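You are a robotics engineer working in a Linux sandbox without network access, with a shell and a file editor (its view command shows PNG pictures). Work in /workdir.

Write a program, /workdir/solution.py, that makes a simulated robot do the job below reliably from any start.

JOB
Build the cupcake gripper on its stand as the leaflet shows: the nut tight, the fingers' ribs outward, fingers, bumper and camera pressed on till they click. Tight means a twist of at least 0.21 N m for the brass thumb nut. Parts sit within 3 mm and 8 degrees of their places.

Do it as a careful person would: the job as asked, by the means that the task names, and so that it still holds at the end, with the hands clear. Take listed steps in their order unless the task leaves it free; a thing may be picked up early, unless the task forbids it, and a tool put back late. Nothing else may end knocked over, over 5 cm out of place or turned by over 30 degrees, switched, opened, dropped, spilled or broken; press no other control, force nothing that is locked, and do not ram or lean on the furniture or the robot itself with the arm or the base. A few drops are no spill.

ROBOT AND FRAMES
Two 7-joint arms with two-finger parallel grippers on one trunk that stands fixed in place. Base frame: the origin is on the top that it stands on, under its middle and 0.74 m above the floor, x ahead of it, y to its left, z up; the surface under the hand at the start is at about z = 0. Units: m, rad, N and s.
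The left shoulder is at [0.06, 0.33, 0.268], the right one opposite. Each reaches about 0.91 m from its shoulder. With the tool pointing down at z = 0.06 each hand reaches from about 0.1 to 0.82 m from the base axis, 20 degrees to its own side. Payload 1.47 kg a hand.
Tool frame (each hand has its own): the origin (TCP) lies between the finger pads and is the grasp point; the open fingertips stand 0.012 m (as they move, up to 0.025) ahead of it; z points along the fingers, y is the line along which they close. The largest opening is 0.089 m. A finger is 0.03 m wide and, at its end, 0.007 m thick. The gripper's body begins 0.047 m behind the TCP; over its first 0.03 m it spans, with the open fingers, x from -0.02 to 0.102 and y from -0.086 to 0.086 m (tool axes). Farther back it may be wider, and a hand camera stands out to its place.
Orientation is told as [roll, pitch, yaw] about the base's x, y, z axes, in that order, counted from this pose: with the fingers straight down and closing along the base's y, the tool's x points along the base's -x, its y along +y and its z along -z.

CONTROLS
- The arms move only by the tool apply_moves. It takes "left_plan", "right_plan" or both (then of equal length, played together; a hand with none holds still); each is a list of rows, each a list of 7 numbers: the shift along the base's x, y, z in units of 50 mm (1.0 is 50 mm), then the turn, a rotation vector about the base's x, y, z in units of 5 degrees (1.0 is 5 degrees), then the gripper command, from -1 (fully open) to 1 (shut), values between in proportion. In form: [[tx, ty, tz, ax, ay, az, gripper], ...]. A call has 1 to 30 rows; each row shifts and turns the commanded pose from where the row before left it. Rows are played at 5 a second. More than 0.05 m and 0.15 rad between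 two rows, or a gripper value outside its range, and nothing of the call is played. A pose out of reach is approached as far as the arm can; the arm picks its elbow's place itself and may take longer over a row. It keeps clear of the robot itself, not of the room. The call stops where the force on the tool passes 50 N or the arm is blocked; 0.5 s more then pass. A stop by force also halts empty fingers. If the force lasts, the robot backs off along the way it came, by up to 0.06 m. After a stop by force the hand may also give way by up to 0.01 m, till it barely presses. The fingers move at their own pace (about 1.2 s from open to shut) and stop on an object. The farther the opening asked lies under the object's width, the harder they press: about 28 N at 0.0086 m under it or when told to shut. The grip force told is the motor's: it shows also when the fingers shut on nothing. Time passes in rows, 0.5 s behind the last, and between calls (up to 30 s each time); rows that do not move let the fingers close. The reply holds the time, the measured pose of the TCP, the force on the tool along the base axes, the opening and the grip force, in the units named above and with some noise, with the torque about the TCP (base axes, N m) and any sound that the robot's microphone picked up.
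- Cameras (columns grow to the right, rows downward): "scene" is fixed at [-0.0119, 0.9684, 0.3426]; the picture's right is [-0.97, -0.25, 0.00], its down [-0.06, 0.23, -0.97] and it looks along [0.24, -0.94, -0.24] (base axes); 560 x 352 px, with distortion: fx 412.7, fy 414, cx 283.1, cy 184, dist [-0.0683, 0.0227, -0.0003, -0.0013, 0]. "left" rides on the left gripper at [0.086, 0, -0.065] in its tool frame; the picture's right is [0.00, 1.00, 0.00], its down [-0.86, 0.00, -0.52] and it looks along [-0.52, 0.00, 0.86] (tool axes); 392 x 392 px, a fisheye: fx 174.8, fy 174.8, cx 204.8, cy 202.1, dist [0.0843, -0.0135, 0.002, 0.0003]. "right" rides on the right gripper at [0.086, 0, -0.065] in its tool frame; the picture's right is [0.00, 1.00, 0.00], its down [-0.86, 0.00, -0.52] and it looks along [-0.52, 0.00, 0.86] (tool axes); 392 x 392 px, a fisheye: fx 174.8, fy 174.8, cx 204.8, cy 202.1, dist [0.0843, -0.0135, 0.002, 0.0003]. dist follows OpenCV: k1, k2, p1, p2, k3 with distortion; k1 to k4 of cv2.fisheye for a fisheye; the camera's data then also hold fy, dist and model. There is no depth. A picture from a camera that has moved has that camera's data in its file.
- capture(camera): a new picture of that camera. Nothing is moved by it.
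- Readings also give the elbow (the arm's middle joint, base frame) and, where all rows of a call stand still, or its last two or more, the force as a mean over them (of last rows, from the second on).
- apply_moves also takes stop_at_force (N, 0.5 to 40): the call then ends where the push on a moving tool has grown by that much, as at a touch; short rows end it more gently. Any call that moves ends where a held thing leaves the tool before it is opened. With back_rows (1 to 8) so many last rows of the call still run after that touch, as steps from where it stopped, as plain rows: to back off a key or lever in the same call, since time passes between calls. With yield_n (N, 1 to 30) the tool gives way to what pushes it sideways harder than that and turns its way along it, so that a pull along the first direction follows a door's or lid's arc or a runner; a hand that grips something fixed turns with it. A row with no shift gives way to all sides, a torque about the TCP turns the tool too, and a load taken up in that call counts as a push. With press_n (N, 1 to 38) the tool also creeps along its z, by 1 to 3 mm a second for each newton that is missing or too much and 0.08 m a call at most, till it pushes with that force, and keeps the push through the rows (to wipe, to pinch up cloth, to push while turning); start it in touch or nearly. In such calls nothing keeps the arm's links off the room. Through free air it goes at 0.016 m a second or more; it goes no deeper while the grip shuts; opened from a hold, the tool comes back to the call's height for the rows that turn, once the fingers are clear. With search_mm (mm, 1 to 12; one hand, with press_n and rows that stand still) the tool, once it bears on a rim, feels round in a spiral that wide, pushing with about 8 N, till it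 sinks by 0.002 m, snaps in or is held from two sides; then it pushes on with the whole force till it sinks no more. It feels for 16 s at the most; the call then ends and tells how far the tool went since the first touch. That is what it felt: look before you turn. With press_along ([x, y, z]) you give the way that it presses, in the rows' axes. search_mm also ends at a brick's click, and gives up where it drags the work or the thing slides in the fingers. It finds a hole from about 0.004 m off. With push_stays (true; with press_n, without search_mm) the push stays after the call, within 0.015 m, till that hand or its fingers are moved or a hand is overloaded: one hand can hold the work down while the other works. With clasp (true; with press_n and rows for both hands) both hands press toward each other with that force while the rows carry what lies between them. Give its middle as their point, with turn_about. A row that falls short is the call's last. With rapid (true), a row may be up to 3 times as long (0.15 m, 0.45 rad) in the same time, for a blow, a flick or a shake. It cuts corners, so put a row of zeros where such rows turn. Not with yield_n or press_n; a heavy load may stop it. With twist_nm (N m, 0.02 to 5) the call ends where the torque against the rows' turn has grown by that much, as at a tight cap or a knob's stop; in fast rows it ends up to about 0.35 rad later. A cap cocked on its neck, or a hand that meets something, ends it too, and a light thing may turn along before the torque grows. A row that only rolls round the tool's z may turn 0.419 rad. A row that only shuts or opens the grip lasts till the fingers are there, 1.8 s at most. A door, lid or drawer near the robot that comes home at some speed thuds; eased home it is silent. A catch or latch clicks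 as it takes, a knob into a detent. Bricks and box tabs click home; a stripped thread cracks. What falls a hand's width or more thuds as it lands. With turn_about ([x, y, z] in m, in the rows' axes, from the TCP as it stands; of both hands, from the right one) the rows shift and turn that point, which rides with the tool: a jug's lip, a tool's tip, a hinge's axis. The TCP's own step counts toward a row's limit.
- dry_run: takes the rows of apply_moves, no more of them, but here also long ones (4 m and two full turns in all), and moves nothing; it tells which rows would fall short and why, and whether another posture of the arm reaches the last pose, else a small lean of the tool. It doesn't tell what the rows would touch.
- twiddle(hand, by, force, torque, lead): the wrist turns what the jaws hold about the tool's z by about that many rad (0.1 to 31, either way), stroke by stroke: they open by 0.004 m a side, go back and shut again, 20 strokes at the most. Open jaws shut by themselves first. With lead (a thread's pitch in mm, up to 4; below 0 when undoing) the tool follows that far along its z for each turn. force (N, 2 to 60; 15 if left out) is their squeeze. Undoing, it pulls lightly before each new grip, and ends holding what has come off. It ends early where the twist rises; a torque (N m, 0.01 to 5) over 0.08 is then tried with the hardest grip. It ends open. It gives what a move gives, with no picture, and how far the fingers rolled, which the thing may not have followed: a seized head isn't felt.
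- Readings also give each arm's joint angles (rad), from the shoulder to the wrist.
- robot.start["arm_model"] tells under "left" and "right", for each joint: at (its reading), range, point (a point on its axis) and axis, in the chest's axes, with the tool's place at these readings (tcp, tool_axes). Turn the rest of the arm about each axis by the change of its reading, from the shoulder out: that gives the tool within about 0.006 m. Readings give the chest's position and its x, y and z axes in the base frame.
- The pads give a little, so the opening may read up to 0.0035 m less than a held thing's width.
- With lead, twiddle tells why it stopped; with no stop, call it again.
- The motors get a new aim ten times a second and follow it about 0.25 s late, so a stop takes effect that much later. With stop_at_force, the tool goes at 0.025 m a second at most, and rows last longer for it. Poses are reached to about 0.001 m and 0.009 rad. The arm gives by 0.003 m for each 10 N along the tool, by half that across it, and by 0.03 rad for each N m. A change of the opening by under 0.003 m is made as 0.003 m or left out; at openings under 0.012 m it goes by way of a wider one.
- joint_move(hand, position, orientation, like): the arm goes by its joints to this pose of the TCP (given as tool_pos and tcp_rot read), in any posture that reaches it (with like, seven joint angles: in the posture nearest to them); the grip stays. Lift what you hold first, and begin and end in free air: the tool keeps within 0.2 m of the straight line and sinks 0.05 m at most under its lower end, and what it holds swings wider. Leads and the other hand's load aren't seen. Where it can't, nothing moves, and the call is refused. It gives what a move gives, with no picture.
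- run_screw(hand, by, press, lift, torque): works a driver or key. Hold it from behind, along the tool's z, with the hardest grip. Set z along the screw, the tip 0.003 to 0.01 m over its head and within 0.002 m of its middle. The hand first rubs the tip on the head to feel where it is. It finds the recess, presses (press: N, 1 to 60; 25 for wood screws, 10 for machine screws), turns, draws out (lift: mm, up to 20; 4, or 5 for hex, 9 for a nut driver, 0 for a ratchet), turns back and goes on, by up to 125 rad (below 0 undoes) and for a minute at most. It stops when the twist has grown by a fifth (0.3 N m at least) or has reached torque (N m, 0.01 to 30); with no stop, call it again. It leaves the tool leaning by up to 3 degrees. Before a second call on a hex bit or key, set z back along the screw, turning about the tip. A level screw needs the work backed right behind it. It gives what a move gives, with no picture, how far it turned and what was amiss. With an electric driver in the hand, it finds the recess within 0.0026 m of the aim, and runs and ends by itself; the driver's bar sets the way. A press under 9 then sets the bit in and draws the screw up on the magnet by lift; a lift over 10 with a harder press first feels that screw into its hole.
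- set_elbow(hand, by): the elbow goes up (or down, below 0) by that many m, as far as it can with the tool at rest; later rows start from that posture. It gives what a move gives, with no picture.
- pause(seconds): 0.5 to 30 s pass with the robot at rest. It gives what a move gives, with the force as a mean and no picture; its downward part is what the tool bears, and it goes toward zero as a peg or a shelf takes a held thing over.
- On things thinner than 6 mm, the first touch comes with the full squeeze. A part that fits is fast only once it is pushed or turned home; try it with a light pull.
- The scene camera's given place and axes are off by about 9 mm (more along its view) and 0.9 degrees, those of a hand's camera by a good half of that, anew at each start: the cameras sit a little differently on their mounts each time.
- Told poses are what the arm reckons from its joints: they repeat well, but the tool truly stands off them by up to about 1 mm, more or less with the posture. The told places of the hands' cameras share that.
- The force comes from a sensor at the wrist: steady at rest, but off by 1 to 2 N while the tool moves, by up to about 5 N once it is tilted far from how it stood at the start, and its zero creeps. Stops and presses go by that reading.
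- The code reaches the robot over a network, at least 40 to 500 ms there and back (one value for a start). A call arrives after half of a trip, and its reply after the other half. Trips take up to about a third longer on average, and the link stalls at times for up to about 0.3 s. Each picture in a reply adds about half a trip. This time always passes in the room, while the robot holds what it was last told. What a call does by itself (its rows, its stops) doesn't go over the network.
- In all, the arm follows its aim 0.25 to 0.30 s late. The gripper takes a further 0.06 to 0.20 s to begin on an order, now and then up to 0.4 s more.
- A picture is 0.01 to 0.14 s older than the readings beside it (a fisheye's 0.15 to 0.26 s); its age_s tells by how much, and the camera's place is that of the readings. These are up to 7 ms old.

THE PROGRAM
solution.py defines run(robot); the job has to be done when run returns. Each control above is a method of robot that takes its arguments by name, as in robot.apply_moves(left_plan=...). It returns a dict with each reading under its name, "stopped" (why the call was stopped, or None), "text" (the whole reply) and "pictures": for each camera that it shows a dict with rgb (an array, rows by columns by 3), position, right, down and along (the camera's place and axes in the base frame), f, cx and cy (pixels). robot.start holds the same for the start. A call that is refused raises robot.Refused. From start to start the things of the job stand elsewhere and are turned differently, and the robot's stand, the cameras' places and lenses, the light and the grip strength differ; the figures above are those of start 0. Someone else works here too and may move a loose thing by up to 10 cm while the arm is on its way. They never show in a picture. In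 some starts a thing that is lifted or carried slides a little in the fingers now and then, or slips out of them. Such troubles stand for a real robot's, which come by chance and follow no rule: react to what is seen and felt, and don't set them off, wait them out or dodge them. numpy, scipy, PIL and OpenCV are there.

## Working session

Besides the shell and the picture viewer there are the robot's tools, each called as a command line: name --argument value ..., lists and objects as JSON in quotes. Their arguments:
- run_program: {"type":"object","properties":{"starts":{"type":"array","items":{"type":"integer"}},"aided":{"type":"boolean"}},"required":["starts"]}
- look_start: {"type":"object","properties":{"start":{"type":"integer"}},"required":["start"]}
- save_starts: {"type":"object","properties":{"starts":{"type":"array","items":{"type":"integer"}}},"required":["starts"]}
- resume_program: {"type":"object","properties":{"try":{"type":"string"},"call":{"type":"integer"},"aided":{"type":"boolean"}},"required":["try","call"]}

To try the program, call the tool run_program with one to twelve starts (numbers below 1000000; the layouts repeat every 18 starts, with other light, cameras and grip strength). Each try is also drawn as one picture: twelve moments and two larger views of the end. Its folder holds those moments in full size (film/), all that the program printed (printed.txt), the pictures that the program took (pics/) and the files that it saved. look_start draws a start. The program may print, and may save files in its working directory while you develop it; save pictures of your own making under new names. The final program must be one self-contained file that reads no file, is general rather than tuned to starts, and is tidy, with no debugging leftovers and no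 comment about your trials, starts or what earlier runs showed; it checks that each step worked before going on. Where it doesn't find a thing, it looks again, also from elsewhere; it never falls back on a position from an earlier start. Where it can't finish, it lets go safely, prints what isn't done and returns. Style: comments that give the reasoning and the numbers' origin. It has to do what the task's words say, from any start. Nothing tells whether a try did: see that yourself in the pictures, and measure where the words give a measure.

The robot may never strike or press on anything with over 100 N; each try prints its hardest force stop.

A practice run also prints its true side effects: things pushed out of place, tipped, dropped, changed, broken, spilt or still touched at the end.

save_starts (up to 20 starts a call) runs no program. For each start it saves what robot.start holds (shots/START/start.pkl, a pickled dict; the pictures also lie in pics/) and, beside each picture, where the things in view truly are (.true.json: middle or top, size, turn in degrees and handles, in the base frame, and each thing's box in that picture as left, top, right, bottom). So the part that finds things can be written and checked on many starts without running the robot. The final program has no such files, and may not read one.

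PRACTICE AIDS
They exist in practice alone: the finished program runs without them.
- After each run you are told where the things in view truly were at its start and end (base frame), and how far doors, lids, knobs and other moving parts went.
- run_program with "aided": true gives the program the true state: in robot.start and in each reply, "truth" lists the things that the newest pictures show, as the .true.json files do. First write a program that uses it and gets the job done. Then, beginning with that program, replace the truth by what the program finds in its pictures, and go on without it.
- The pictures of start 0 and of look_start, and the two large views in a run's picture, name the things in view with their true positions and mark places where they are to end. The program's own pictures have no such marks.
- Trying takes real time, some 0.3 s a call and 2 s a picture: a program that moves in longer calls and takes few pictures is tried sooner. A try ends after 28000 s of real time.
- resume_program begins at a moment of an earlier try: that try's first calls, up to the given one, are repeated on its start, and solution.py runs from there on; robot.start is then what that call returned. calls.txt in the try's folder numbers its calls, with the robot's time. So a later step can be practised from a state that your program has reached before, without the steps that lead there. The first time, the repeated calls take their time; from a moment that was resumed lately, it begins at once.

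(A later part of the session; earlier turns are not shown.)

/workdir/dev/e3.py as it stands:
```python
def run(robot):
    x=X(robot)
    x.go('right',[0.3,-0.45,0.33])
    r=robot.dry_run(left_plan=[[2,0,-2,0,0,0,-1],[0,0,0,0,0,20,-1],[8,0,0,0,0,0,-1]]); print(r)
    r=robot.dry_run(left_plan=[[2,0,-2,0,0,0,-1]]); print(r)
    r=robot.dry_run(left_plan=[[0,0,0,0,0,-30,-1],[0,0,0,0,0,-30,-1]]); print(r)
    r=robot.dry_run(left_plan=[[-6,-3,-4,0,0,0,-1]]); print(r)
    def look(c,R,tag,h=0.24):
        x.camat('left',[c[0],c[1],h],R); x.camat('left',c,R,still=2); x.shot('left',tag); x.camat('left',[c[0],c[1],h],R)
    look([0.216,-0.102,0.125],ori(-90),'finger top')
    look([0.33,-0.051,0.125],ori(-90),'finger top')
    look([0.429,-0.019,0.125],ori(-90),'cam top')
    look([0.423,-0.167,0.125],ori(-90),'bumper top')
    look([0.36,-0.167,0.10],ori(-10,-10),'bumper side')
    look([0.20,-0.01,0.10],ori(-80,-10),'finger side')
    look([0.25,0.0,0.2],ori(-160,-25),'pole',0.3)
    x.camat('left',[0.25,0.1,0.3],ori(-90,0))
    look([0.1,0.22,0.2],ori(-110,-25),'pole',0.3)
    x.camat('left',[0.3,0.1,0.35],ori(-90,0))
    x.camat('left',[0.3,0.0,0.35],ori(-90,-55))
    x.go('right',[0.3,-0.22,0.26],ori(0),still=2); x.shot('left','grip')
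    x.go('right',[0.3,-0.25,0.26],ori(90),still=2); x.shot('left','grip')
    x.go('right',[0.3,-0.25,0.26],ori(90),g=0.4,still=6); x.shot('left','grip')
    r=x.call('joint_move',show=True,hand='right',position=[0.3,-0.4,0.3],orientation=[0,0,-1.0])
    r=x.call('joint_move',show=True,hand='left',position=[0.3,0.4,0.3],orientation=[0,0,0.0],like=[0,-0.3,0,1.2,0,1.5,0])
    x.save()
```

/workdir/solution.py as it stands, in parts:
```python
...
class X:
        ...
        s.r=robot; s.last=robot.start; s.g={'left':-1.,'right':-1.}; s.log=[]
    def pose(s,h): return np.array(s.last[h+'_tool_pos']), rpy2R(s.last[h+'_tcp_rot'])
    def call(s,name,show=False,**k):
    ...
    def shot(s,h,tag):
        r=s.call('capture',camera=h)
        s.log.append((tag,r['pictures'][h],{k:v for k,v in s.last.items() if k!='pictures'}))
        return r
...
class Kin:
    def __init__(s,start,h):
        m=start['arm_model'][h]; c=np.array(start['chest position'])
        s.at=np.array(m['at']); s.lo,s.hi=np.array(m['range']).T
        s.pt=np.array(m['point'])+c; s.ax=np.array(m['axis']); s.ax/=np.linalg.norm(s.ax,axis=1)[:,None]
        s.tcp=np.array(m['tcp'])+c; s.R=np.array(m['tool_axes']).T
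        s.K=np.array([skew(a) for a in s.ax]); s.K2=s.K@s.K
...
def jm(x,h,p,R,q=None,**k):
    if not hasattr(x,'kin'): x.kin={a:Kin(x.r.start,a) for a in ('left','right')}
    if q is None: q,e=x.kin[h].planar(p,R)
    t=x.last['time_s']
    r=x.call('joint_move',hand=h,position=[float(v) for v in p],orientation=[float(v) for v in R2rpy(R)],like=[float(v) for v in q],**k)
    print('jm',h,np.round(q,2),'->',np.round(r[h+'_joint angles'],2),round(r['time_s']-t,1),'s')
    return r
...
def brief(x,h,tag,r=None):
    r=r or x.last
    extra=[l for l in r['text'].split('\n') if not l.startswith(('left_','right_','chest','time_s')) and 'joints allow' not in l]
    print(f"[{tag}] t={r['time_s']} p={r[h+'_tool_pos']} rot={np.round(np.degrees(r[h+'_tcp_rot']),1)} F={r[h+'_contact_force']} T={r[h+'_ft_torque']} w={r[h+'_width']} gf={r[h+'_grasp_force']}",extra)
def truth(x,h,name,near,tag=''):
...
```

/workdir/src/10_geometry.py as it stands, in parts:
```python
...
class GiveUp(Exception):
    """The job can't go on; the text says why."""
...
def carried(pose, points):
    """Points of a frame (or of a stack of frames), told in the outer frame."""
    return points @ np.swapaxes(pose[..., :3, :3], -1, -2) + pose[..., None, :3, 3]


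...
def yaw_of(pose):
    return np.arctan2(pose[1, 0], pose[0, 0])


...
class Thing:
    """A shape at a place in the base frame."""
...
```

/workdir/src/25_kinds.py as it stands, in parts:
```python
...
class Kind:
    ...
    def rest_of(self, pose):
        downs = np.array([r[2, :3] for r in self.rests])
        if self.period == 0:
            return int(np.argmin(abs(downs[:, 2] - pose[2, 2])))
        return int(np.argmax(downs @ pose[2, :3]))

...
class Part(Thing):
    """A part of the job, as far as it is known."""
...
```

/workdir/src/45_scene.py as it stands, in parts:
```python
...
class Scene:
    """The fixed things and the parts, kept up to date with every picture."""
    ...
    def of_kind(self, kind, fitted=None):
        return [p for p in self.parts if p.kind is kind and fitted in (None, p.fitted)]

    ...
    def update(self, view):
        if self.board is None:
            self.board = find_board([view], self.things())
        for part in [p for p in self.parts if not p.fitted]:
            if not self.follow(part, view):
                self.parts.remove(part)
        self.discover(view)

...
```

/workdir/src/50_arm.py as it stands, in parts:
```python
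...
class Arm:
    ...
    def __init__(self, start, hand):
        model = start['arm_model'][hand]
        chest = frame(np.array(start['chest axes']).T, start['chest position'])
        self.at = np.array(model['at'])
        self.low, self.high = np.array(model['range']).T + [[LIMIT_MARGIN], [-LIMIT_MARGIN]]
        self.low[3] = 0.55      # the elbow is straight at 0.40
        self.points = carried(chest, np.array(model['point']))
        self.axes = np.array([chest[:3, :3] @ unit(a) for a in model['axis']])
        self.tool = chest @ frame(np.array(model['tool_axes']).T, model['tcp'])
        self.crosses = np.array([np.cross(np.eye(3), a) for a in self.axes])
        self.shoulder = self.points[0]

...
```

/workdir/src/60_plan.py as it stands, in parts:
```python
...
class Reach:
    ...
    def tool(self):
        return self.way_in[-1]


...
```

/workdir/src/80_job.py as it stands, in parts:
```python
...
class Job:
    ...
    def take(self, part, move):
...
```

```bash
                    tried.append(place)
                    yield place

    def calibrate_hand(self, hand, centre, views):
        """Views the plate from all round till the camera's error is known."""
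        own = []
        for offset, distance in ((0, 0.24), (30, 0.27), (15, 0.3)):
            found = [next(filter(None, (self.lookout(hand, centre, distance, yaw * DEG, lean * DEG) for lean in (0, 20))), None)
                     for yaw in np.arange(offset, 360, 72)]
            postures = sorted((f[0] for f in found if f), key=lambda q: q[6])
            for posture in postures[::1 if self.body.joints(hand)[6] < 0 else -1]:
                try:
                    self.bring(hand, posture)
                except Retry:
                    continue
                own.append(self.view(hand))
                views.append(own[-1])
                self.scene.leaflet = self.scene.leaflet or find_leaflet(views, self.scene.stand)
            result = calibrate(own, centre)
            if result or not any(hole_grid(hole_spots(view, centre)) for view in own):
                return result
        return None

    def search(self, enough):
        """Looks over the parts of the table that haven't been seen, near the stand first, till
        `enough` holds; then once more over all of it from lower down."""
        scene = self.scene
        from_shoulder = np.min([np.linalg.norm((CELLS - arm.shoulder)[..., :2], axis=-1) for arm in self.body.arms.values()], axis=0)
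        worth = np.exp(-np.linalg.norm(CELLS - scene.stand.pose[:3, 3], axis=-1) / 0.3) * (from_shoulder < 0.9)
        for distance in (0.4, 0.28):
            for _ in range(25):
                if enough():
                    return True
                # Parts lie on the table, so only cells within 0.2 m of some that are known to be of it count.
                wanted = ~scene.seen & (scene.clearance() > 0.015) & ndimage.binary_dilation(scene.bare, iterations=10)
                if not (wanted * worth).any():
                    break
                target = CELLS[np.unravel_index((wanted * blurred(wanted * worth, 4)).argmax(), wanted.shape)]
                self.look_at(target, distance)
                scene.seen |= np.linalg.norm(CELLS - target, axis=-1) < 0.07
            scene.seen[:] = False
        return enough()

    # ---- taking and leaving

    def seats(self, step):
        """The frames in which the step's part may end."""
        name, stand = step.kind.name, self.scene.stand.pose
        hub = next((p.pose for p in self.scene.of_kind(KINDS['hub'], fitted=True)), stand @ flat(0, 0, 45 * DEG))
        quarters = [flat(*hub[:2, 3], yaw_of(hub) + k * 90 * DEG, step.seat) for k in range(4)]
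        if name == 'hub':
            return quarters
        if name in ('mount', 'finger'):     # their x axes point outward: tongues in, ribs out
            taken = [p.pose[:3, 3] for p in self.scene.of_kind(step.kind, fitted=True)]
            slots = [q @ flat(SLOT_RADIUS, 0, 0) for q in quarters]
            return [s for s in slots if all(np.linalg.norm(s[:3, 3] - t) > 0.02 for t in taken)]
        return [stand @ flat(PEG_RADIUS * (name == 'camera'), 0, k * 30 * DEG, step.seat) for k in range(12)]

    def planner(self, part):
        return Planner(self.body.arms, self.parked, self.scene.things(part), self.scene.stand,
                       self.scene.free_spots(part), self.failed)

    def choose(self, step):
        """The next part of a step, seen from close by, and its next move."""
        scene, passed_over = self.scene, []

        def candidates():
            return [p for p in scene.of_kind(step.kind, fitted=False) if p not in passed_over]
        while candidates() or (not passed_over and self.search(candidates)):
            part = min(candidates(), key=lambda p: np.linalg.norm(p.middle - scene.stand.pose[:3, 3]) - p.handled)
            for distance in (0.2, 0.24):
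                if part in scene.parts and part.seen_from > CLOSE:
                    self.look_at(part.middle, distance)
            move = part in scene.parts and self.planner(part).next_move(part, step, self.seats(step))
            if move:
                return part, move
            if part in scene.parts:
                passed_over.append(part)
        if passed_over and self.failed:
            self.failed.clear()
            raise Retry(f'no untried grip is left for the {step.kind.name}')
        raise GiveUp(f'no {step.kind.name} was found' + (' that a hand can take' if passed_over else ''))

    def take(self, part, move):
        body, visit, hand = self.body, move.take, move.take.hand
        planned = part.pose
        self.bring(hand, visit.first)
        body.set_jaws(hand, visit.opening)
        self.look(hand)
        self.check_unmoved(part, planned, 4 * MM)
        way_in = [part.pose @ inverse(planned) @ pose for pose in visit.way_in]
        if self.room(hand).hand_gaps(through(way_in, 5 * MM)).min() < 0.3 * MM:
            raise Retry(f'there is less room at the {part.kind.name} than it seemed')
        try:
            self.approach(hand, way_in)
            aimed = part.pose
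            self.look(hand)
            self.check_unmoved(part, aimed, 3 * MM)
            # The jaws centre the part between them; along the pads it stays where it is.
            offset = (inverse(part.pose @ move.grip) @ body.tool(hand))[:3, 3] * (1, 0, 1)
            body.set_jaws(hand, 0)
            if not self.holds(hand, move.pinch):
                part.seen_from, part.handled = 1, True
                self.failed.append((hand, visit.tool))
                raise Retry(f'the jaws shut to {body.width(hand) / MM:.1f} mm on the {part.kind.name}')
        except Retry:
            body.set_jaws(hand, visit.opening)
            for pose in way_in[-2::-1]:
                body.move(hand, pose)
            raise
        self.scene.parts.remove(part)
        part.handled = True
        self.held = hand, part, move.pinch, move.grip @ frame(pos=offset)
        for pose in visit.way_out[1:]:
            body.move(hand, part.pose @ inverse(planned) @ pose)
        self.check_held()

    def check_unmoved(self, part, pose, by):
        if part not in self.scene.parts \
                or np.linalg.norm(carried(part.pose, part.shape.corners) - carried(pose, part.shape.corners), axis=1).max() > by:
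            raise Retry(f'the {part.kind.name} is not where it was')

    def approach(self, hand, way):
        """Goes along a way, ready to stop at a touch; the last 12 mm from a settled pose, and slowly."""
        body, end = self.body, way[-1]
        short = shifted(end, 0.012 * unit(way[-2][:3, 3] - end[:3, 3]))
        stopped = any(body.move(hand, pose, stop_at_force=TOUCH) for pose in way[1:-1]) \
            or body.settle(hand, short, stop_at_force=TOUCH) or body.settle(hand, end, step=3 * MM, stop_at_force=TOUCH)
        if body.off(hand, end) > 2.5 * MM:
            self.failed.append((hand, end))
            raise Retry('the hand touched something on its way in' if stopped else 'the arm fell short')

    def holds(self, hand, pinch):
        return pinch.reads - 4 * MM < self.body.width(hand) < pinch.width + 3 * MM

    def check_held(self):
        hand, part, pinch, _ = self.held
        if not self.holds(hand, pinch):
            raise Retry(f'the {part.kind.name} is no longer held as it was')

    def carry(self, visit, goal):
        """Brings the held part over its goal; gives the tool's pose at the goal."""
        hand, _, _, grip = self.held
        self.travel(hand, visit.first)
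        self.check_held()
        return goal @ grip

    def let_go(self, visit, pose):
        """Opens the jaws on a part that now has that pose, and backs off."""
        hand, part, _, _ = self.held
        self.body.set_jaws(hand, visit.opening)
        self.held, part.pose = None, pose
        self.scene.parts.append(part)
        self.body.move(hand, shifted(self.body.tool(hand), visit.way_out[-1][:3, 3] - visit.tool[:3, 3]))

    def set_down(self, visit, goal):
        body, (hand, part, _, grip) = self.body, self.held
        tool = self.carry(visit, goal)
        body.move(hand, shifted(tool, 8 * MM * EZ), stop_at_force=TOUCH)
        body.move(hand, shifted(tool, -3 * MM * EZ), step=1.5 * MM, stop_at_force=3)
        self.let_go(visit, shifted(goal, (body.tool(hand) - tool)[:3, 3] * (1, 1, 0)))
        part.seen_from = 0.2
        self.look(hand)

    def put_on(self, step, move):
        """Brings the held part into its place, feeling for it where it meets the rim."""
        body, (hand, part, _, grip) = self.body, self.held
        tool = self.carry(move.leave, move.goal)
        self.view(hand)
        body.clicked = False
        body.settle(hand, shifted(tool, (step.rim - step.depth + 6 * MM) * EZ), stop_at_force=TOUCH)
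        body.move(hand, shifted(tool, -MM * EZ), step=2.5 * MM, stop_at_force=4)
        for spiral in (3, 5, None):
            self.check_held()
            above = body.tool(hand)[2, 3] - tool[2, 3]
            if above < 3 * MM and (body.clicked or not step.clicks):
                break
            if spiral is None:
                body.move(hand, move.leave.way_in[0])
                raise Retry(f'the {part.kind.name} stays {above / MM:.0f} mm above its place')
            body.play(hand, np.zeros((3, 6)), press_n=step.press, search_mm=spiral, press_along=[0, 0, -1])
        part.fitted = True
        self.let_go(move.leave, shifted(move.goal, (step.seat - step.depth) * EZ))
        self.inspect(hand, part)

    def inspect(self, hand, part):
        """Looks at the stand: follows the hub's play, and checks that a part is seen in its place."""
        scene, view = self.scene, self.look(hand)
        hub = scene.of_kind(KINDS['hub'], fitted=True)[0]
        sight = scene.sight(view, hub.kind, hub.middle, hub, level=hub.pose[2, 3])
        pose = refine([sight], HUB, hub.pose)[0]
        match, visible = sight.agreement(HUB, pose)
        if match > 0.8 and visible > 0.3 and np.linalg.norm(pose[:3, 3] - hub.pose[:3, 3]) < 3 * MM:
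            for rider in [p for p in scene.parts if p.fitted and p.kind.name in ('mount', 'finger')]:
                rider.pose = pose @ inverse(hub.pose) @ rider.pose
            hub.pose = pose
        sight = scene.sight(view, part.kind, part.middle, part, level=part.pose[2, 3] + 0.012)
        return sight.agreement(part.shape, part.pose)

    def tighten(self):
        """Runs the nut down with the hand that put it on, and then tries its twist."""
        body, hand = self.body, self.active
        nut = self.scene.of_kind(KINDS['nut'], fitted=True)[0]
        step = next(s for s in STEPS if s.kind is nut.kind)
        rot = body.tool(hand)[:3, :3]
        above = frame(turn(yaw_of(frame(rot @ FINGERS_DOWN)) * EZ) @ FINGERS_DOWN,
                      [*nut.pose[:2, 3], step.depth + step.tips[0] + tip_ahead(0.029)])
        body.set_jaws(hand, 0.042)
        self.approach(hand, [shifted(above, 0.05 * EZ), above])
        for _ in range(5):
            stopped = body.call('twiddle', hand=hand, by=14, force=15, torque=TIGHT, lead=PITCH)
            if stopped:
                break
        body.asked[hand] = 0.042
        body.set_jaws(hand, 0)
        stopped = body.play(hand, [np.r_[0, 0, 0, -1.5 * DEG * EZ]] * 10, twist_nm=TIGHT - 0.04)
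        body.set_jaws(hand, 0.044)
        body.move(hand, shifted(body.tool(hand), 0.07 * EZ))
        self.inspect(hand, nut)
        if not stopped:
            raise GiveUp('the nut did not get tight')

    def recover(self):
        """After a mishap: puts down what is still held, and frees the hand."""
        if not self.held:
            return
        body, (hand, part, pinch, grip) = self.body, self.held
        if body.width(hand) < 4 * MM:
            self.held = None
            self.scene.seen[:] = False
            body.set_jaws(hand, 0.06)
            self.look(hand)
            return
        planner = self.planner(part)
        rest = part.kind.rest_of(body.tool(hand) @ inverse(grip))
        for visit, goal in planner.places(hand, part.kind, pinch, grip, rest, body.joints(hand)):
            try:
                return self.set_down(visit, goal)
            except Retry:
                if not self.held or not self.holds(hand, pinch):
                    return self.recover()

    def fit(self, step):
        """Gets one part of a step into its place."""
        for _ in range(14):
            try:
                part, move = self.choose(step)
                self.take(part, move)
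                if move.final:
                    return self.put_on(step, move)
                self.set_down(move.leave, move.goal)
            except Retry as trouble:
                print(f'Trying again: {trouble}.')
                self.recover()
        raise GiveUp(f'the {step.kind.name} would not go into its place')

    def build(self):
        if not self.scene.stand:
            self.find_stand()
            self.search(lambda: not self.scene.missing())
        for step in STEPS:
            while len(self.scene.of_kind(step.kind, fitted=True)) < step.kind.count:
                self.fit(step)
                if step.kind.name == 'nut':
                    self.tighten()

    def clear_hands(self):
        for hand in HANDS:
            try:
                self.park(hand)
            except Retry as trouble:
                print(f'The hand stays where it is: {trouble}.')


def run(robot):
    job = Job(robot)
    try:
        job.build()
        print('The gripper is built.')
    except (GiveUp, Retry) as trouble:
        print(f'Not finished: {trouble}.')
    job.clear_hands()
E
python3 - <<'E'
def sub(f,a,b,c=1):
    s=open(f).read(); assert a in s,(f,a); open(f,'w').write(s.replace(a,b,c))
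f='/workdir/src/60_plan.py'
sub(f,'''        if any(h == hand and np.linalg.norm(p[:3, 3] - tool[:3, 3]) < 0.015
               and np.linalg.norm(rotation_between(p, tool)) < 8 * DEG for h, p in self.failed):
            return None
''','''        if has_failed(self.failed, hand, tool) or has_failed(self.failed, hand, way_in[0]):
            return None
''')
sub(f,'''class Reach:''','''def has_failed(failed, hand, tool):
    return any(h == hand and np.linalg.norm(pose[:3, 3] - tool[:3, 3]) < 0.015
               and np.linalg.norm(rotation_between(pose, tool)) < 8 * DEG for h, pose in failed)


class Reach:''')
s=open(f).read()
a=s.index("    def setting_down"); b=s.index("    def next_move")
s=s[:a]+'''    def places(self, hand, kind, pinch, grip, rest, posture):
        """Ways to set a held part down in a rest, as (visit, goal): four for each free spot."""
        loaded = self.room(hand, pinch.reads, load=carried(inverse(grip), kind.skin))
        for spot in self.spots:
            goals = [kind.lying(rest, spot, yaw) for yaw in np.arange(0, 360, 30) * DEG]
            clear = gaps(carried(np.array(goals) @ grip, loaded.points), loaded.radii, self.things, table=False)
            ways = [(self.leaves(hand, kind, pinch, grip, goal, 0.05), goal) for goal, gap in zip(goals, clear) if gap > 0.012]
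            yield from sorted((way for way in ways if way[0]),
                              key=lambda way: way[0].cost + 0.3 * np.linalg.norm(posture - way[0].first))[:4]

    def setting_down(self, part, rest, step, seats):
        """A move to a free place on the table, in a given rest, from where the job gets on."""
        takes = ((pinch, grip, take) for pinch, frames, worths in moving_grips(part, rest)
                 for grip, take in self.takes(part, pinch, frames, worths))
        for pinch, grip, take in itertools.islice(takes, 4):
            for leave, goal in self.places(take.hand, part.kind, pinch, grip, rest, take.last):
                move = Move(pinch, grip, take, leave, goal, False)
                if self.gets_on(Part(part.kind, goal, 0), step, seats) and self.connects(part, move):
                    return move
        return None

'''+s[b:]
open(f,'w').write(s)
E
export OMP_NUM_THREADS=1; (timeout 1500 python3 dev/plantest.py 0 1 2 3 4 5 6 7 8 > tmp/p0.txt 2>&1 &) ; (timeout 1500 python3 dev/plantest.py 9 10 11 12 13 14 15 16 17 > tmp/p1.txt 2>&1 &) ; sleep 240; cat tmp/p0.txt tmp/p1.txt
```

```text
0: hub[r] mou[lp0/20(c2.9),r] mou[l] mou[lp0/9,r] mou[r] dis[lp10(c1.5),r] nut[r] bum[r] fin[rp1,rp1/25,l] fin[rp1/24,l] fin[lp1,rp1/25,l] fin[rp1/24,l] cam[lp0/45,l/15] 24
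1: hub[r] mou[r] mou[r] mou[r] mou[l] dis[l] nut[l] bum[r] fin[rp1,lp1/25,l] fin[rp1/24,l] fin[rp1/24(c3.2),l] fin[rp1/24,l] cam[rp1/28,l/15] 17
2: hub[l] mou[r] mou[r] mou[lp2,l] mou[r] dis[l] nut[r] bum[l] fin[lp1/24,l] fin[rp1/24,l] fin[rp1,lp1/25,l] fin[lp1/24,l] cam[rp0/45,l/15] 15
3: hub[r] mou[r] mou[l] mou[r] mou[r] dis[l] nut[l] bum[lp4/10,r] fin[lp1/24,l] fin[lp1/24,l] fin[rp1,lp1/25,l] fin[lp1,rp1/25,l] cam[lp0/24,l/15] 23
4: hub[l] mou[r] mou[l] mou[lp2,l] mou[lp0/20,r] dis[l] nut[l] bum[r] fin[lp1/24(c2.1),l] fin[rp1/24,l] fin[rp1(c2.9),rp2/55(c4.3),l] fin[rp1/24,l] cam[lp0/45,l/15] 19
5: hub[r] mou[r] mou[l] mou[l(c3.2)] mou[l] dis[l] nut[l] bum[l] fin[lp1/24,l] fin[lp1/24,l] fin[lp1/24,l] fin[rp1/24(c3.1),l] cam[rp0/45(c2.7),l/15] 16
6: hub[r] mou[l] mou[lp1(t12),l] mou[l] mou[rp0/9,r] dis[l] nut[l] bum[l] fin[FAIL@[0.293 0.01  0.012]] fin[lp1,rp1/25,l] fin[lp1/24,l] fin[rp1/24(c1.8),l] cam[rp0/45,l/15] 37
7: hub[r] mou[rp2/45(c1.6),l] mou[l] mou[r] mou[l] dis[l] nut[r] bum[r] fin[lp2/55(c1.8),r] fin[rp1/24,l] fin[lp1/24,l] fin[lp1,rp1/25,l] cam[rp12/20,lp0/45,r/15] 18
8: hub[l] mou[r] mou[l(c3.7)] mou[l] mou[rp0/10,r] dis[l] nut[r] bum[l] fin[rp1/24,l] fin[rp1/24,l] fin[lp1/24,l] fin[rp1/24,l] cam[lp0/34,l/15] 15
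9: hub[r] mou[l] mou[r] mou[l] mou[r] dis[l] nut[r] bum[r] fin[lp1,lp1/25,r] fin[rp1/24,l] fin[rp1/24,l] fin[rp1/24,l] cam[rp0/45(c1.9),l/15] 18
10: hub[r] mou[l] mou[rp2/45,r] mou[lp0/9,l] mou[lp0/20(c2.1),r] dis[l] nut[r] bum[l] fin[rp1/24,l] fin[lp1/24,l] fin[lp1/24,l] fin[rp1/24,l] cam[lp0/45,r/15] 17
11: hub[r] mou[FAIL@[-0.092  0.079  0.019]] mou[l] mou[l] mou[lp2,r] dis[r] nut[r] bum[l] fin[lp1,lp1/25,l] fin[lp1/24,l] fin[rp1/24,l] fin[lp1/24,l] cam[rp0/45(c2.1),l/15] 41
12: hub[r] mou[l] mou[l] mou[l] mou[r(c2.3)] dis[lp5(c1.8),l(c2.9)] nut[r] bum[r] fin[lp1,rp1/25,r] fin[rp1/24,r] fin[lp1,rp1/25,r] fin[lp1/24,r] cam[lp0/45,r/15] 28
13: hub[l] mou[r] mou[l] mou[r] mou[rp2/9,l] dis[r] nut[l] bum[r] fin[lp1/24,l] fin[rp1/24,r] fin[lp1,rp1/25,l] fin[lp1/24,l] cam[rp0/34(c1.5),l/15] 19
14: hub[l] mou[lp2/55(c2.2),r(c3.2)] mou[r] mou[l] mou[lp0,l] dis[l] nut[r] bum[r] fin[rp1/24,r(c3.0)] fin[lp1,lp1/25,l] fin[rp1/24,r(c3.0)] fin[lp1/24,rp0,rp0,rp0,] cam[rp1/28,l/15] 26
15: hub[r] mou[l] mou[r] mou[r] mou[l(c2.3)] dis[r] nut[l] bum[r] fin[rp1/24,l] fin[rp1/24,l] fin[rp1/10,lp1/25,l] fin[rp1/24,l] cam[rp0/34(c1.5),r/15] 14
16: hub[l] mou[r] mou[l(c1.7)] mou[l] mou[l] dis[r(c3.2)] nut[r] bum[lp0,l] fin[rp1/24,r(c3.9)] fin[rp1/10,lp1/25(c1.7),r(c3.9)] fin[rp1/24,l] fin[rp1/24,r(c3.1)] cam[rp0/45(c2.5),l/15] 17
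17: hub[r] mou[r] mou[l] mou[r] mou[lp0/9(c3.8),r] dis[r] nut[r] bum[l] fin[lp1/24,r] fin[lp1,rp1/25,r] fin[lp1/24,r] fin[lp1/24,l] cam[lp0/45(c2.2)(t32),l/15] 51
```

```bash
cd /workdir && cat > src/00_head.py <<'E'
"""Builds the cupcake gripper on its stand."""
E
cat > dev/hook.py <<'E'


# ======== development hook ========
import pickle, time, traceback, json, os
_T=open('trace.txt','w'); _LOG=[]; _N=[0]; _STATES={}; _J=[None]; _T0=time.process_time()
def _tr(*a):
    print(*a,file=_T,flush=True)
class _Wrap:
    def __init__(s,r): s._r=r; s.start=r.start; s.Refused=r.Refused; s.truth=r.start.get('truth')
    def __getattr__(s,name):
        f=getattr(s._r,name)
        def g(**k):
            _N[0]+=1
            try: r=f(**k)
            except s.Refused as e:
                _tr(_N[0],name,'REFUSED',e,{a:b for a,b in k.items() if 'plan' not in a}); raise
            if name=='capture':
                s.truth=r.get('truth'); _tr(_N[0],'capture',k['camera']); return r
            h=k.get('hand') or ('left' if 'left_plan' in k else 'right')
            o={a:b for a,b in k.items() if 'plan' not in a and a not in('hand','position','orientation','like')}
            if h+'_plan' in k:
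                P=np.array(k[h+'_plan']); o['n']=len(P); o['d']=(P[:,:3].sum(0)*50).round(1).tolist(); o['g']=round(P[0,6],2)
            if 'like' in k: o['dq']=round(float(abs(np.array(k['like'])-r[h+'_joint angles']).max()),2); o['q']=np.round(r[h+'_joint angles'],1).tolist()
            ex=[l[:150] for l in r['text'].split('\n') if not l.startswith(('left_','right_','chest','time_s')) and 'joints allow' not in l]
            if h+'_tool_pos' in r:
                _tr(_N[0],f"t={r['time_s']}",name[:5],h[0],o,'p',(np.array(r[h+'_tool_pos'])*1000).round(1).tolist(),'r',np.degrees(r[h+'_tcp_rot']).round(1).tolist(),'F',r[h+'_contact_force'],'Tz',r[h+'_ft_torque'][2],'w',round(r[h+'_width']*1000,1),r[h+'_grasp_force'],*ex)
            else: _tr(_N[0],name,ex)
            return r
        return g
def _state(j):
    s=j.scene; b=j.body
    return pickle.loads(pickle.dumps(dict(stand=s.stand and s.stand.pose,leaflet=s.leaflet and s.leaflet.pose,board=s.board and s.board.pose,seen=s.seen,bare=s.bare,
        parts=[(p.kind.name,{k:v for k,v in vars(p).items() if k not in('kind','shape')}) for p in s.parts],
        held=j.held and (j.held[0],j.held[1].kind.name,j.held[1].kind.pinches.index(j.held[2]),j.held[3]),
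        body={k:v for k,v in vars(b).items() if k not in('robot','arms','reading')},reading={k:v for k,v in b.reading.items() if k not in('pictures',)},
        job={k:v for k,v in vars(j).items() if k not in('robot','body','scene','held')},start={k:j.robot.start[k] for k in('arm_model','chest position','chest axes')})))
def _restore(j,st):
    s=j.scene
    s.stand,s.leaflet,s.board=[None if st[k] is None else Thing(S,st[k]) for k,S in(('stand',STAND),('leaflet',LEAFLET),('board',BOARD))]
    s.seen,s.bare=st['seen'].copy(),st['bare'].copy(); s.parts=[]
    for n,d in st['parts']:
        p=Part(KINDS[n],d['pose'],0); vars(p).update(d); s.parts.append(p)
    vars(j.body).update(st['body']); j.body.reading=st['reading']; vars(j).update(st['job'])
    h=st['held']; j.held=h and (h[0],Part(KINDS[h[1]],np.eye(4),0),KINDS[h[1]].pinches[h[2]],h[3])
def _after(cls,name,fn):
    old=getattr(cls,name)
    def new(self,*a,**k):
        r=old(self,*a,**k); fn(self,r,*a,**k); return r
    setattr(cls,name,new)
def _before(cls,name,fn):
    old=getattr(cls,name)
    def new(self,*a,**k):
        fn(self,*a,**k); return old(self,*a,**k)
    setattr(cls,name,new)
def _ps(p): return f"{p.kind.name}@{(p.middle*1000).round(1).tolist()} y{yaw_of(p.pose)/DEG:.0f} r{p.kind.rest_of(p.pose)} d{p.seen_from:.2f}"
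def _err(p,truth):
    T=[t for t in truth or [] if t['name'].endswith(p.kind.name) or (p.kind.name in('hub','disc','nut') and p.kind.name in t['name'])]
    if not T: return ''
    t=min(T,key=lambda t:np.linalg.norm(t['centre']-p.middle))
    return f" truth{((t['centre']-p.middle)*1000).round(1).tolist()} yaw{t['yaw']} tilt{t['tilt']}"
def _saw(b,v,hand,picture=None):
    j=_J[0]; _LOG.append(dict(n=_N[0],hand=hand,pic=v.data,state=_state(j),truth=j.robot.truth))
_after(Body,'view',_saw)
_old_update=Scene.update
def _update(s,v):
    was={p:p.pose for p in s.parts}; t=time.process_time(); _old_update(s,v); truth=_J[0].robot.truth
    for p in was:
        if p not in s.parts: _tr('    - lost',_ps(p))
    for p in s.parts:
        if p not in was: _tr('    + new',_ps(p),_err(p,truth))
        elif was[p] is not p.pose: _tr('    ~',_ps(p),'by %.1f'%(1000*np.linalg.norm(carried(p.pose,p.shape.corners)-carried(was[p],p.shape.corners),axis=1).max()),_err(p,truth))
    _tr('    update %.1fs'%(time.process_time()-t))
Scene.update=_update
def _chosen(j,r,step):
    p,m=r; lean=np.arccos(-m.take.tool[2,2].clip(-1,1))/DEG
    _tr(f"CHOSE {_ps(p)} {m.take.hand} pinch{p.kind.pinches.index(m.pinch)} lean{lean:.0f} open{m.take.opening*1000:.0f} cost{m.take.cost:.1f}/{m.leave.cost:.1f} final={m.final} goal{(m.goal[:3,3]*1000).round(1).tolist()} cpu{time.process_time()-_T0:.0f}")
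_after(Job,'choose',_chosen)
def _mark(j,step):
    _STATES[_N[0]]=_state(j); _tr('STATE',_N[0],step.kind.name)
_before(Job,'choose',_mark)
_after(Job,'find_stand',lambda j,r:_tr('STAND',(j.scene.stand.pose[:2,3]*1000).round(1),round(yaw_of(j.scene.stand.pose)/DEG,1),'bias',(j.body.bias['left']*1000).round(1),'corr',[(c[:3,3]*1000).round(1).tolist() for c in j.body.correction.values()],'leaflet',j.scene.leaflet and j.scene.leaflet.pose[:2,3].round(3),'board',j.scene.board and j.scene.board.pose[:2,3].round(3)))
_after(Job,'inspect',lambda j,r,hand,part:_tr('INSPECT',_ps(part),r,_err(part,j.robot.truth),'hub',_ps(j.scene.of_kind(KINDS['hub'],True)[0]),_err(j.scene.of_kind(KINDS['hub'],True)[0],j.robot.truth)))
_print=print
def print(*a,**k):
    if 'file' not in k: _print('PRINT',*a,file=_T,flush=True); a=(f'[{_N[0]}]',)+a
    _print(*a,**k)
_old_init=Job.__init__
def _init(j,robot):
    st=None
    if RESUME:
        st=pickle.load(open(f'/workdir/runs/{RESUME[0]}/dev.pkl','rb'))['states'][RESUME[1]]; robot.start.update(st['start']); _N[0]=RESUME[1]
    _old_init(j,robot); _J[0]=j
    if st: _restore(j,st)
Job.__init__=_init
if STOP:
    def _stop(j,step):
        if step.kind.name==STOP: raise GiveUp('dev stop')
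    _before(Job,'fit',_stop)
_run=run
def run(robot):
    try: _run(_Wrap(robot))
    except Exception: print(traceback.format_exc()[-1500:])
    finally:
        print('calls',_N[0],'pics',len(_LOG),'cpu %.0f'%(time.process_time()-_T0)); pickle.dump(dict(log=_LOG,states=_STATES,end=_state(_J[0])),open('dev.pkl','wb'))
E
cat > dev/build.py <<'E'
import glob,sys
a=sys.argv[1:]
s=''.join(open(f).read() for f in sorted(glob.glob('/workdir/src/[0-9]*.py')))
if 'final' not in a:
    res=[x[7:].split(':') for x in a if x.startswith('resume=')]; stop=[x[5:] for x in a if x.startswith('stop=')]
    s+=f"\n\nRESUME={(res[0][0],int(res[0][1])) if res else None!r}\nSTOP={stop[0] if stop else None!r}\n"+open('/workdir/dev/hook.py').read()
    for x in a:
        if x.startswith('extra='): s+=open(x[6:]).read()
compile(s,'solution.py','exec'); open('/workdir/solution.py','w').write(s); print(len(s.splitlines()),'lines')
E
cp solution.py dev/e12_full.py; python3 dev/build.py; python3 -m pyflakes solution.py 2>&1 | head
```

```text
1977 lines
python3.13: No module named pyflakes
```

run_program --starts '[0]' --aided true

```text
start 0: the program ran to its end; ended at 127 s after 50 calls; force stops 0; side effects: none; picture: runs/013_start0/film.png
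truly, at the start (base frame, m): orange cross hub middle [0.393, 0.222, 0.008], turned 82.0 degrees; white finger mount middle [0.118, 0.465, 0.019], turned -123.0 degrees; white finger mount middle [0.351, 0.345, 0.019], turned 111.0 degrees; white finger mount middle [0.454, 0.088, 0.019], turned 90.0 degrees; white finger mount middle [0.196, 0.14, 0.019], turned 57.0 degrees; red clamp disc middle [0.116, -0.035, 0.005], turned -21.0 degrees; brass thumb nut middle [0.506, -0.17, 0.008], turned 98.0 degrees; green palm bumper middle [0.423, -0.167, 0.009], turned 175.0 degrees; black camera middle [0.429, -0.019, 0.012], turned -115.0 degrees; blue finger middle [0.129, 0.041, 0.011], turned -88.0 degrees; blue finger middle [0.351, -0.359, 0.011], turned 60.0 degrees; blue finger middle [0.33, -0.051, 0.011], turned -160.0 degrees; blue finger middle [0.216, -0.102, 0.011], turned 107.0 degrees; cupcake gripper leaflet middle [0.608, 0.083, 0.133], turned -90.0 degrees; parts board middle [0.25, 0.305, 0.008], turned -90.0 degrees
truly, at the end (base frame, m): orange cross hub middle [0.431, 0.25, 0.008], turned 81.0 degrees; white finger mount middle [0.118, 0.465, 0.019], turned -123.0 degrees; white finger mount middle [0.351, 0.345, 0.019], turned 111.0 degrees; white finger mount middle [0.454, 0.088, 0.019], turned 90.0 degrees; white finger mount middle [0.196, 0.14, 0.019], turned 57.0 degrees; red clamp disc middle [0.116, -0.035, 0.005], turned -21.0 degrees; brass thumb nut middle [0.506, -0.17, 0.008], turned 98.0 degrees; green palm bumper middle [0.423, -0.167, 0.009], turned 175.0 degrees; black camera middle [0.429, -0.019, 0.012], turned -115.0 degrees; blue finger middle [0.129, 0.041, 0.011], turned -88.0 degrees; blue finger middle [0.351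, -0.359, 0.011], turned 60.0 degrees; blue finger middle [0.33, -0.051, 0.011], turned -160.0 degrees; blue finger middle [0.216, -0.102, 0.011], turned 107.0 degrees
[38] Trying again: the hand touched something on its way in.
[48] Trying again: the hub is not where it was.
[48] Trying again: no untried grip is left for the hub.
[48] Not finished: no hub was found that a hand can take.
[50] calls 50 pics 18 cpu 51
```

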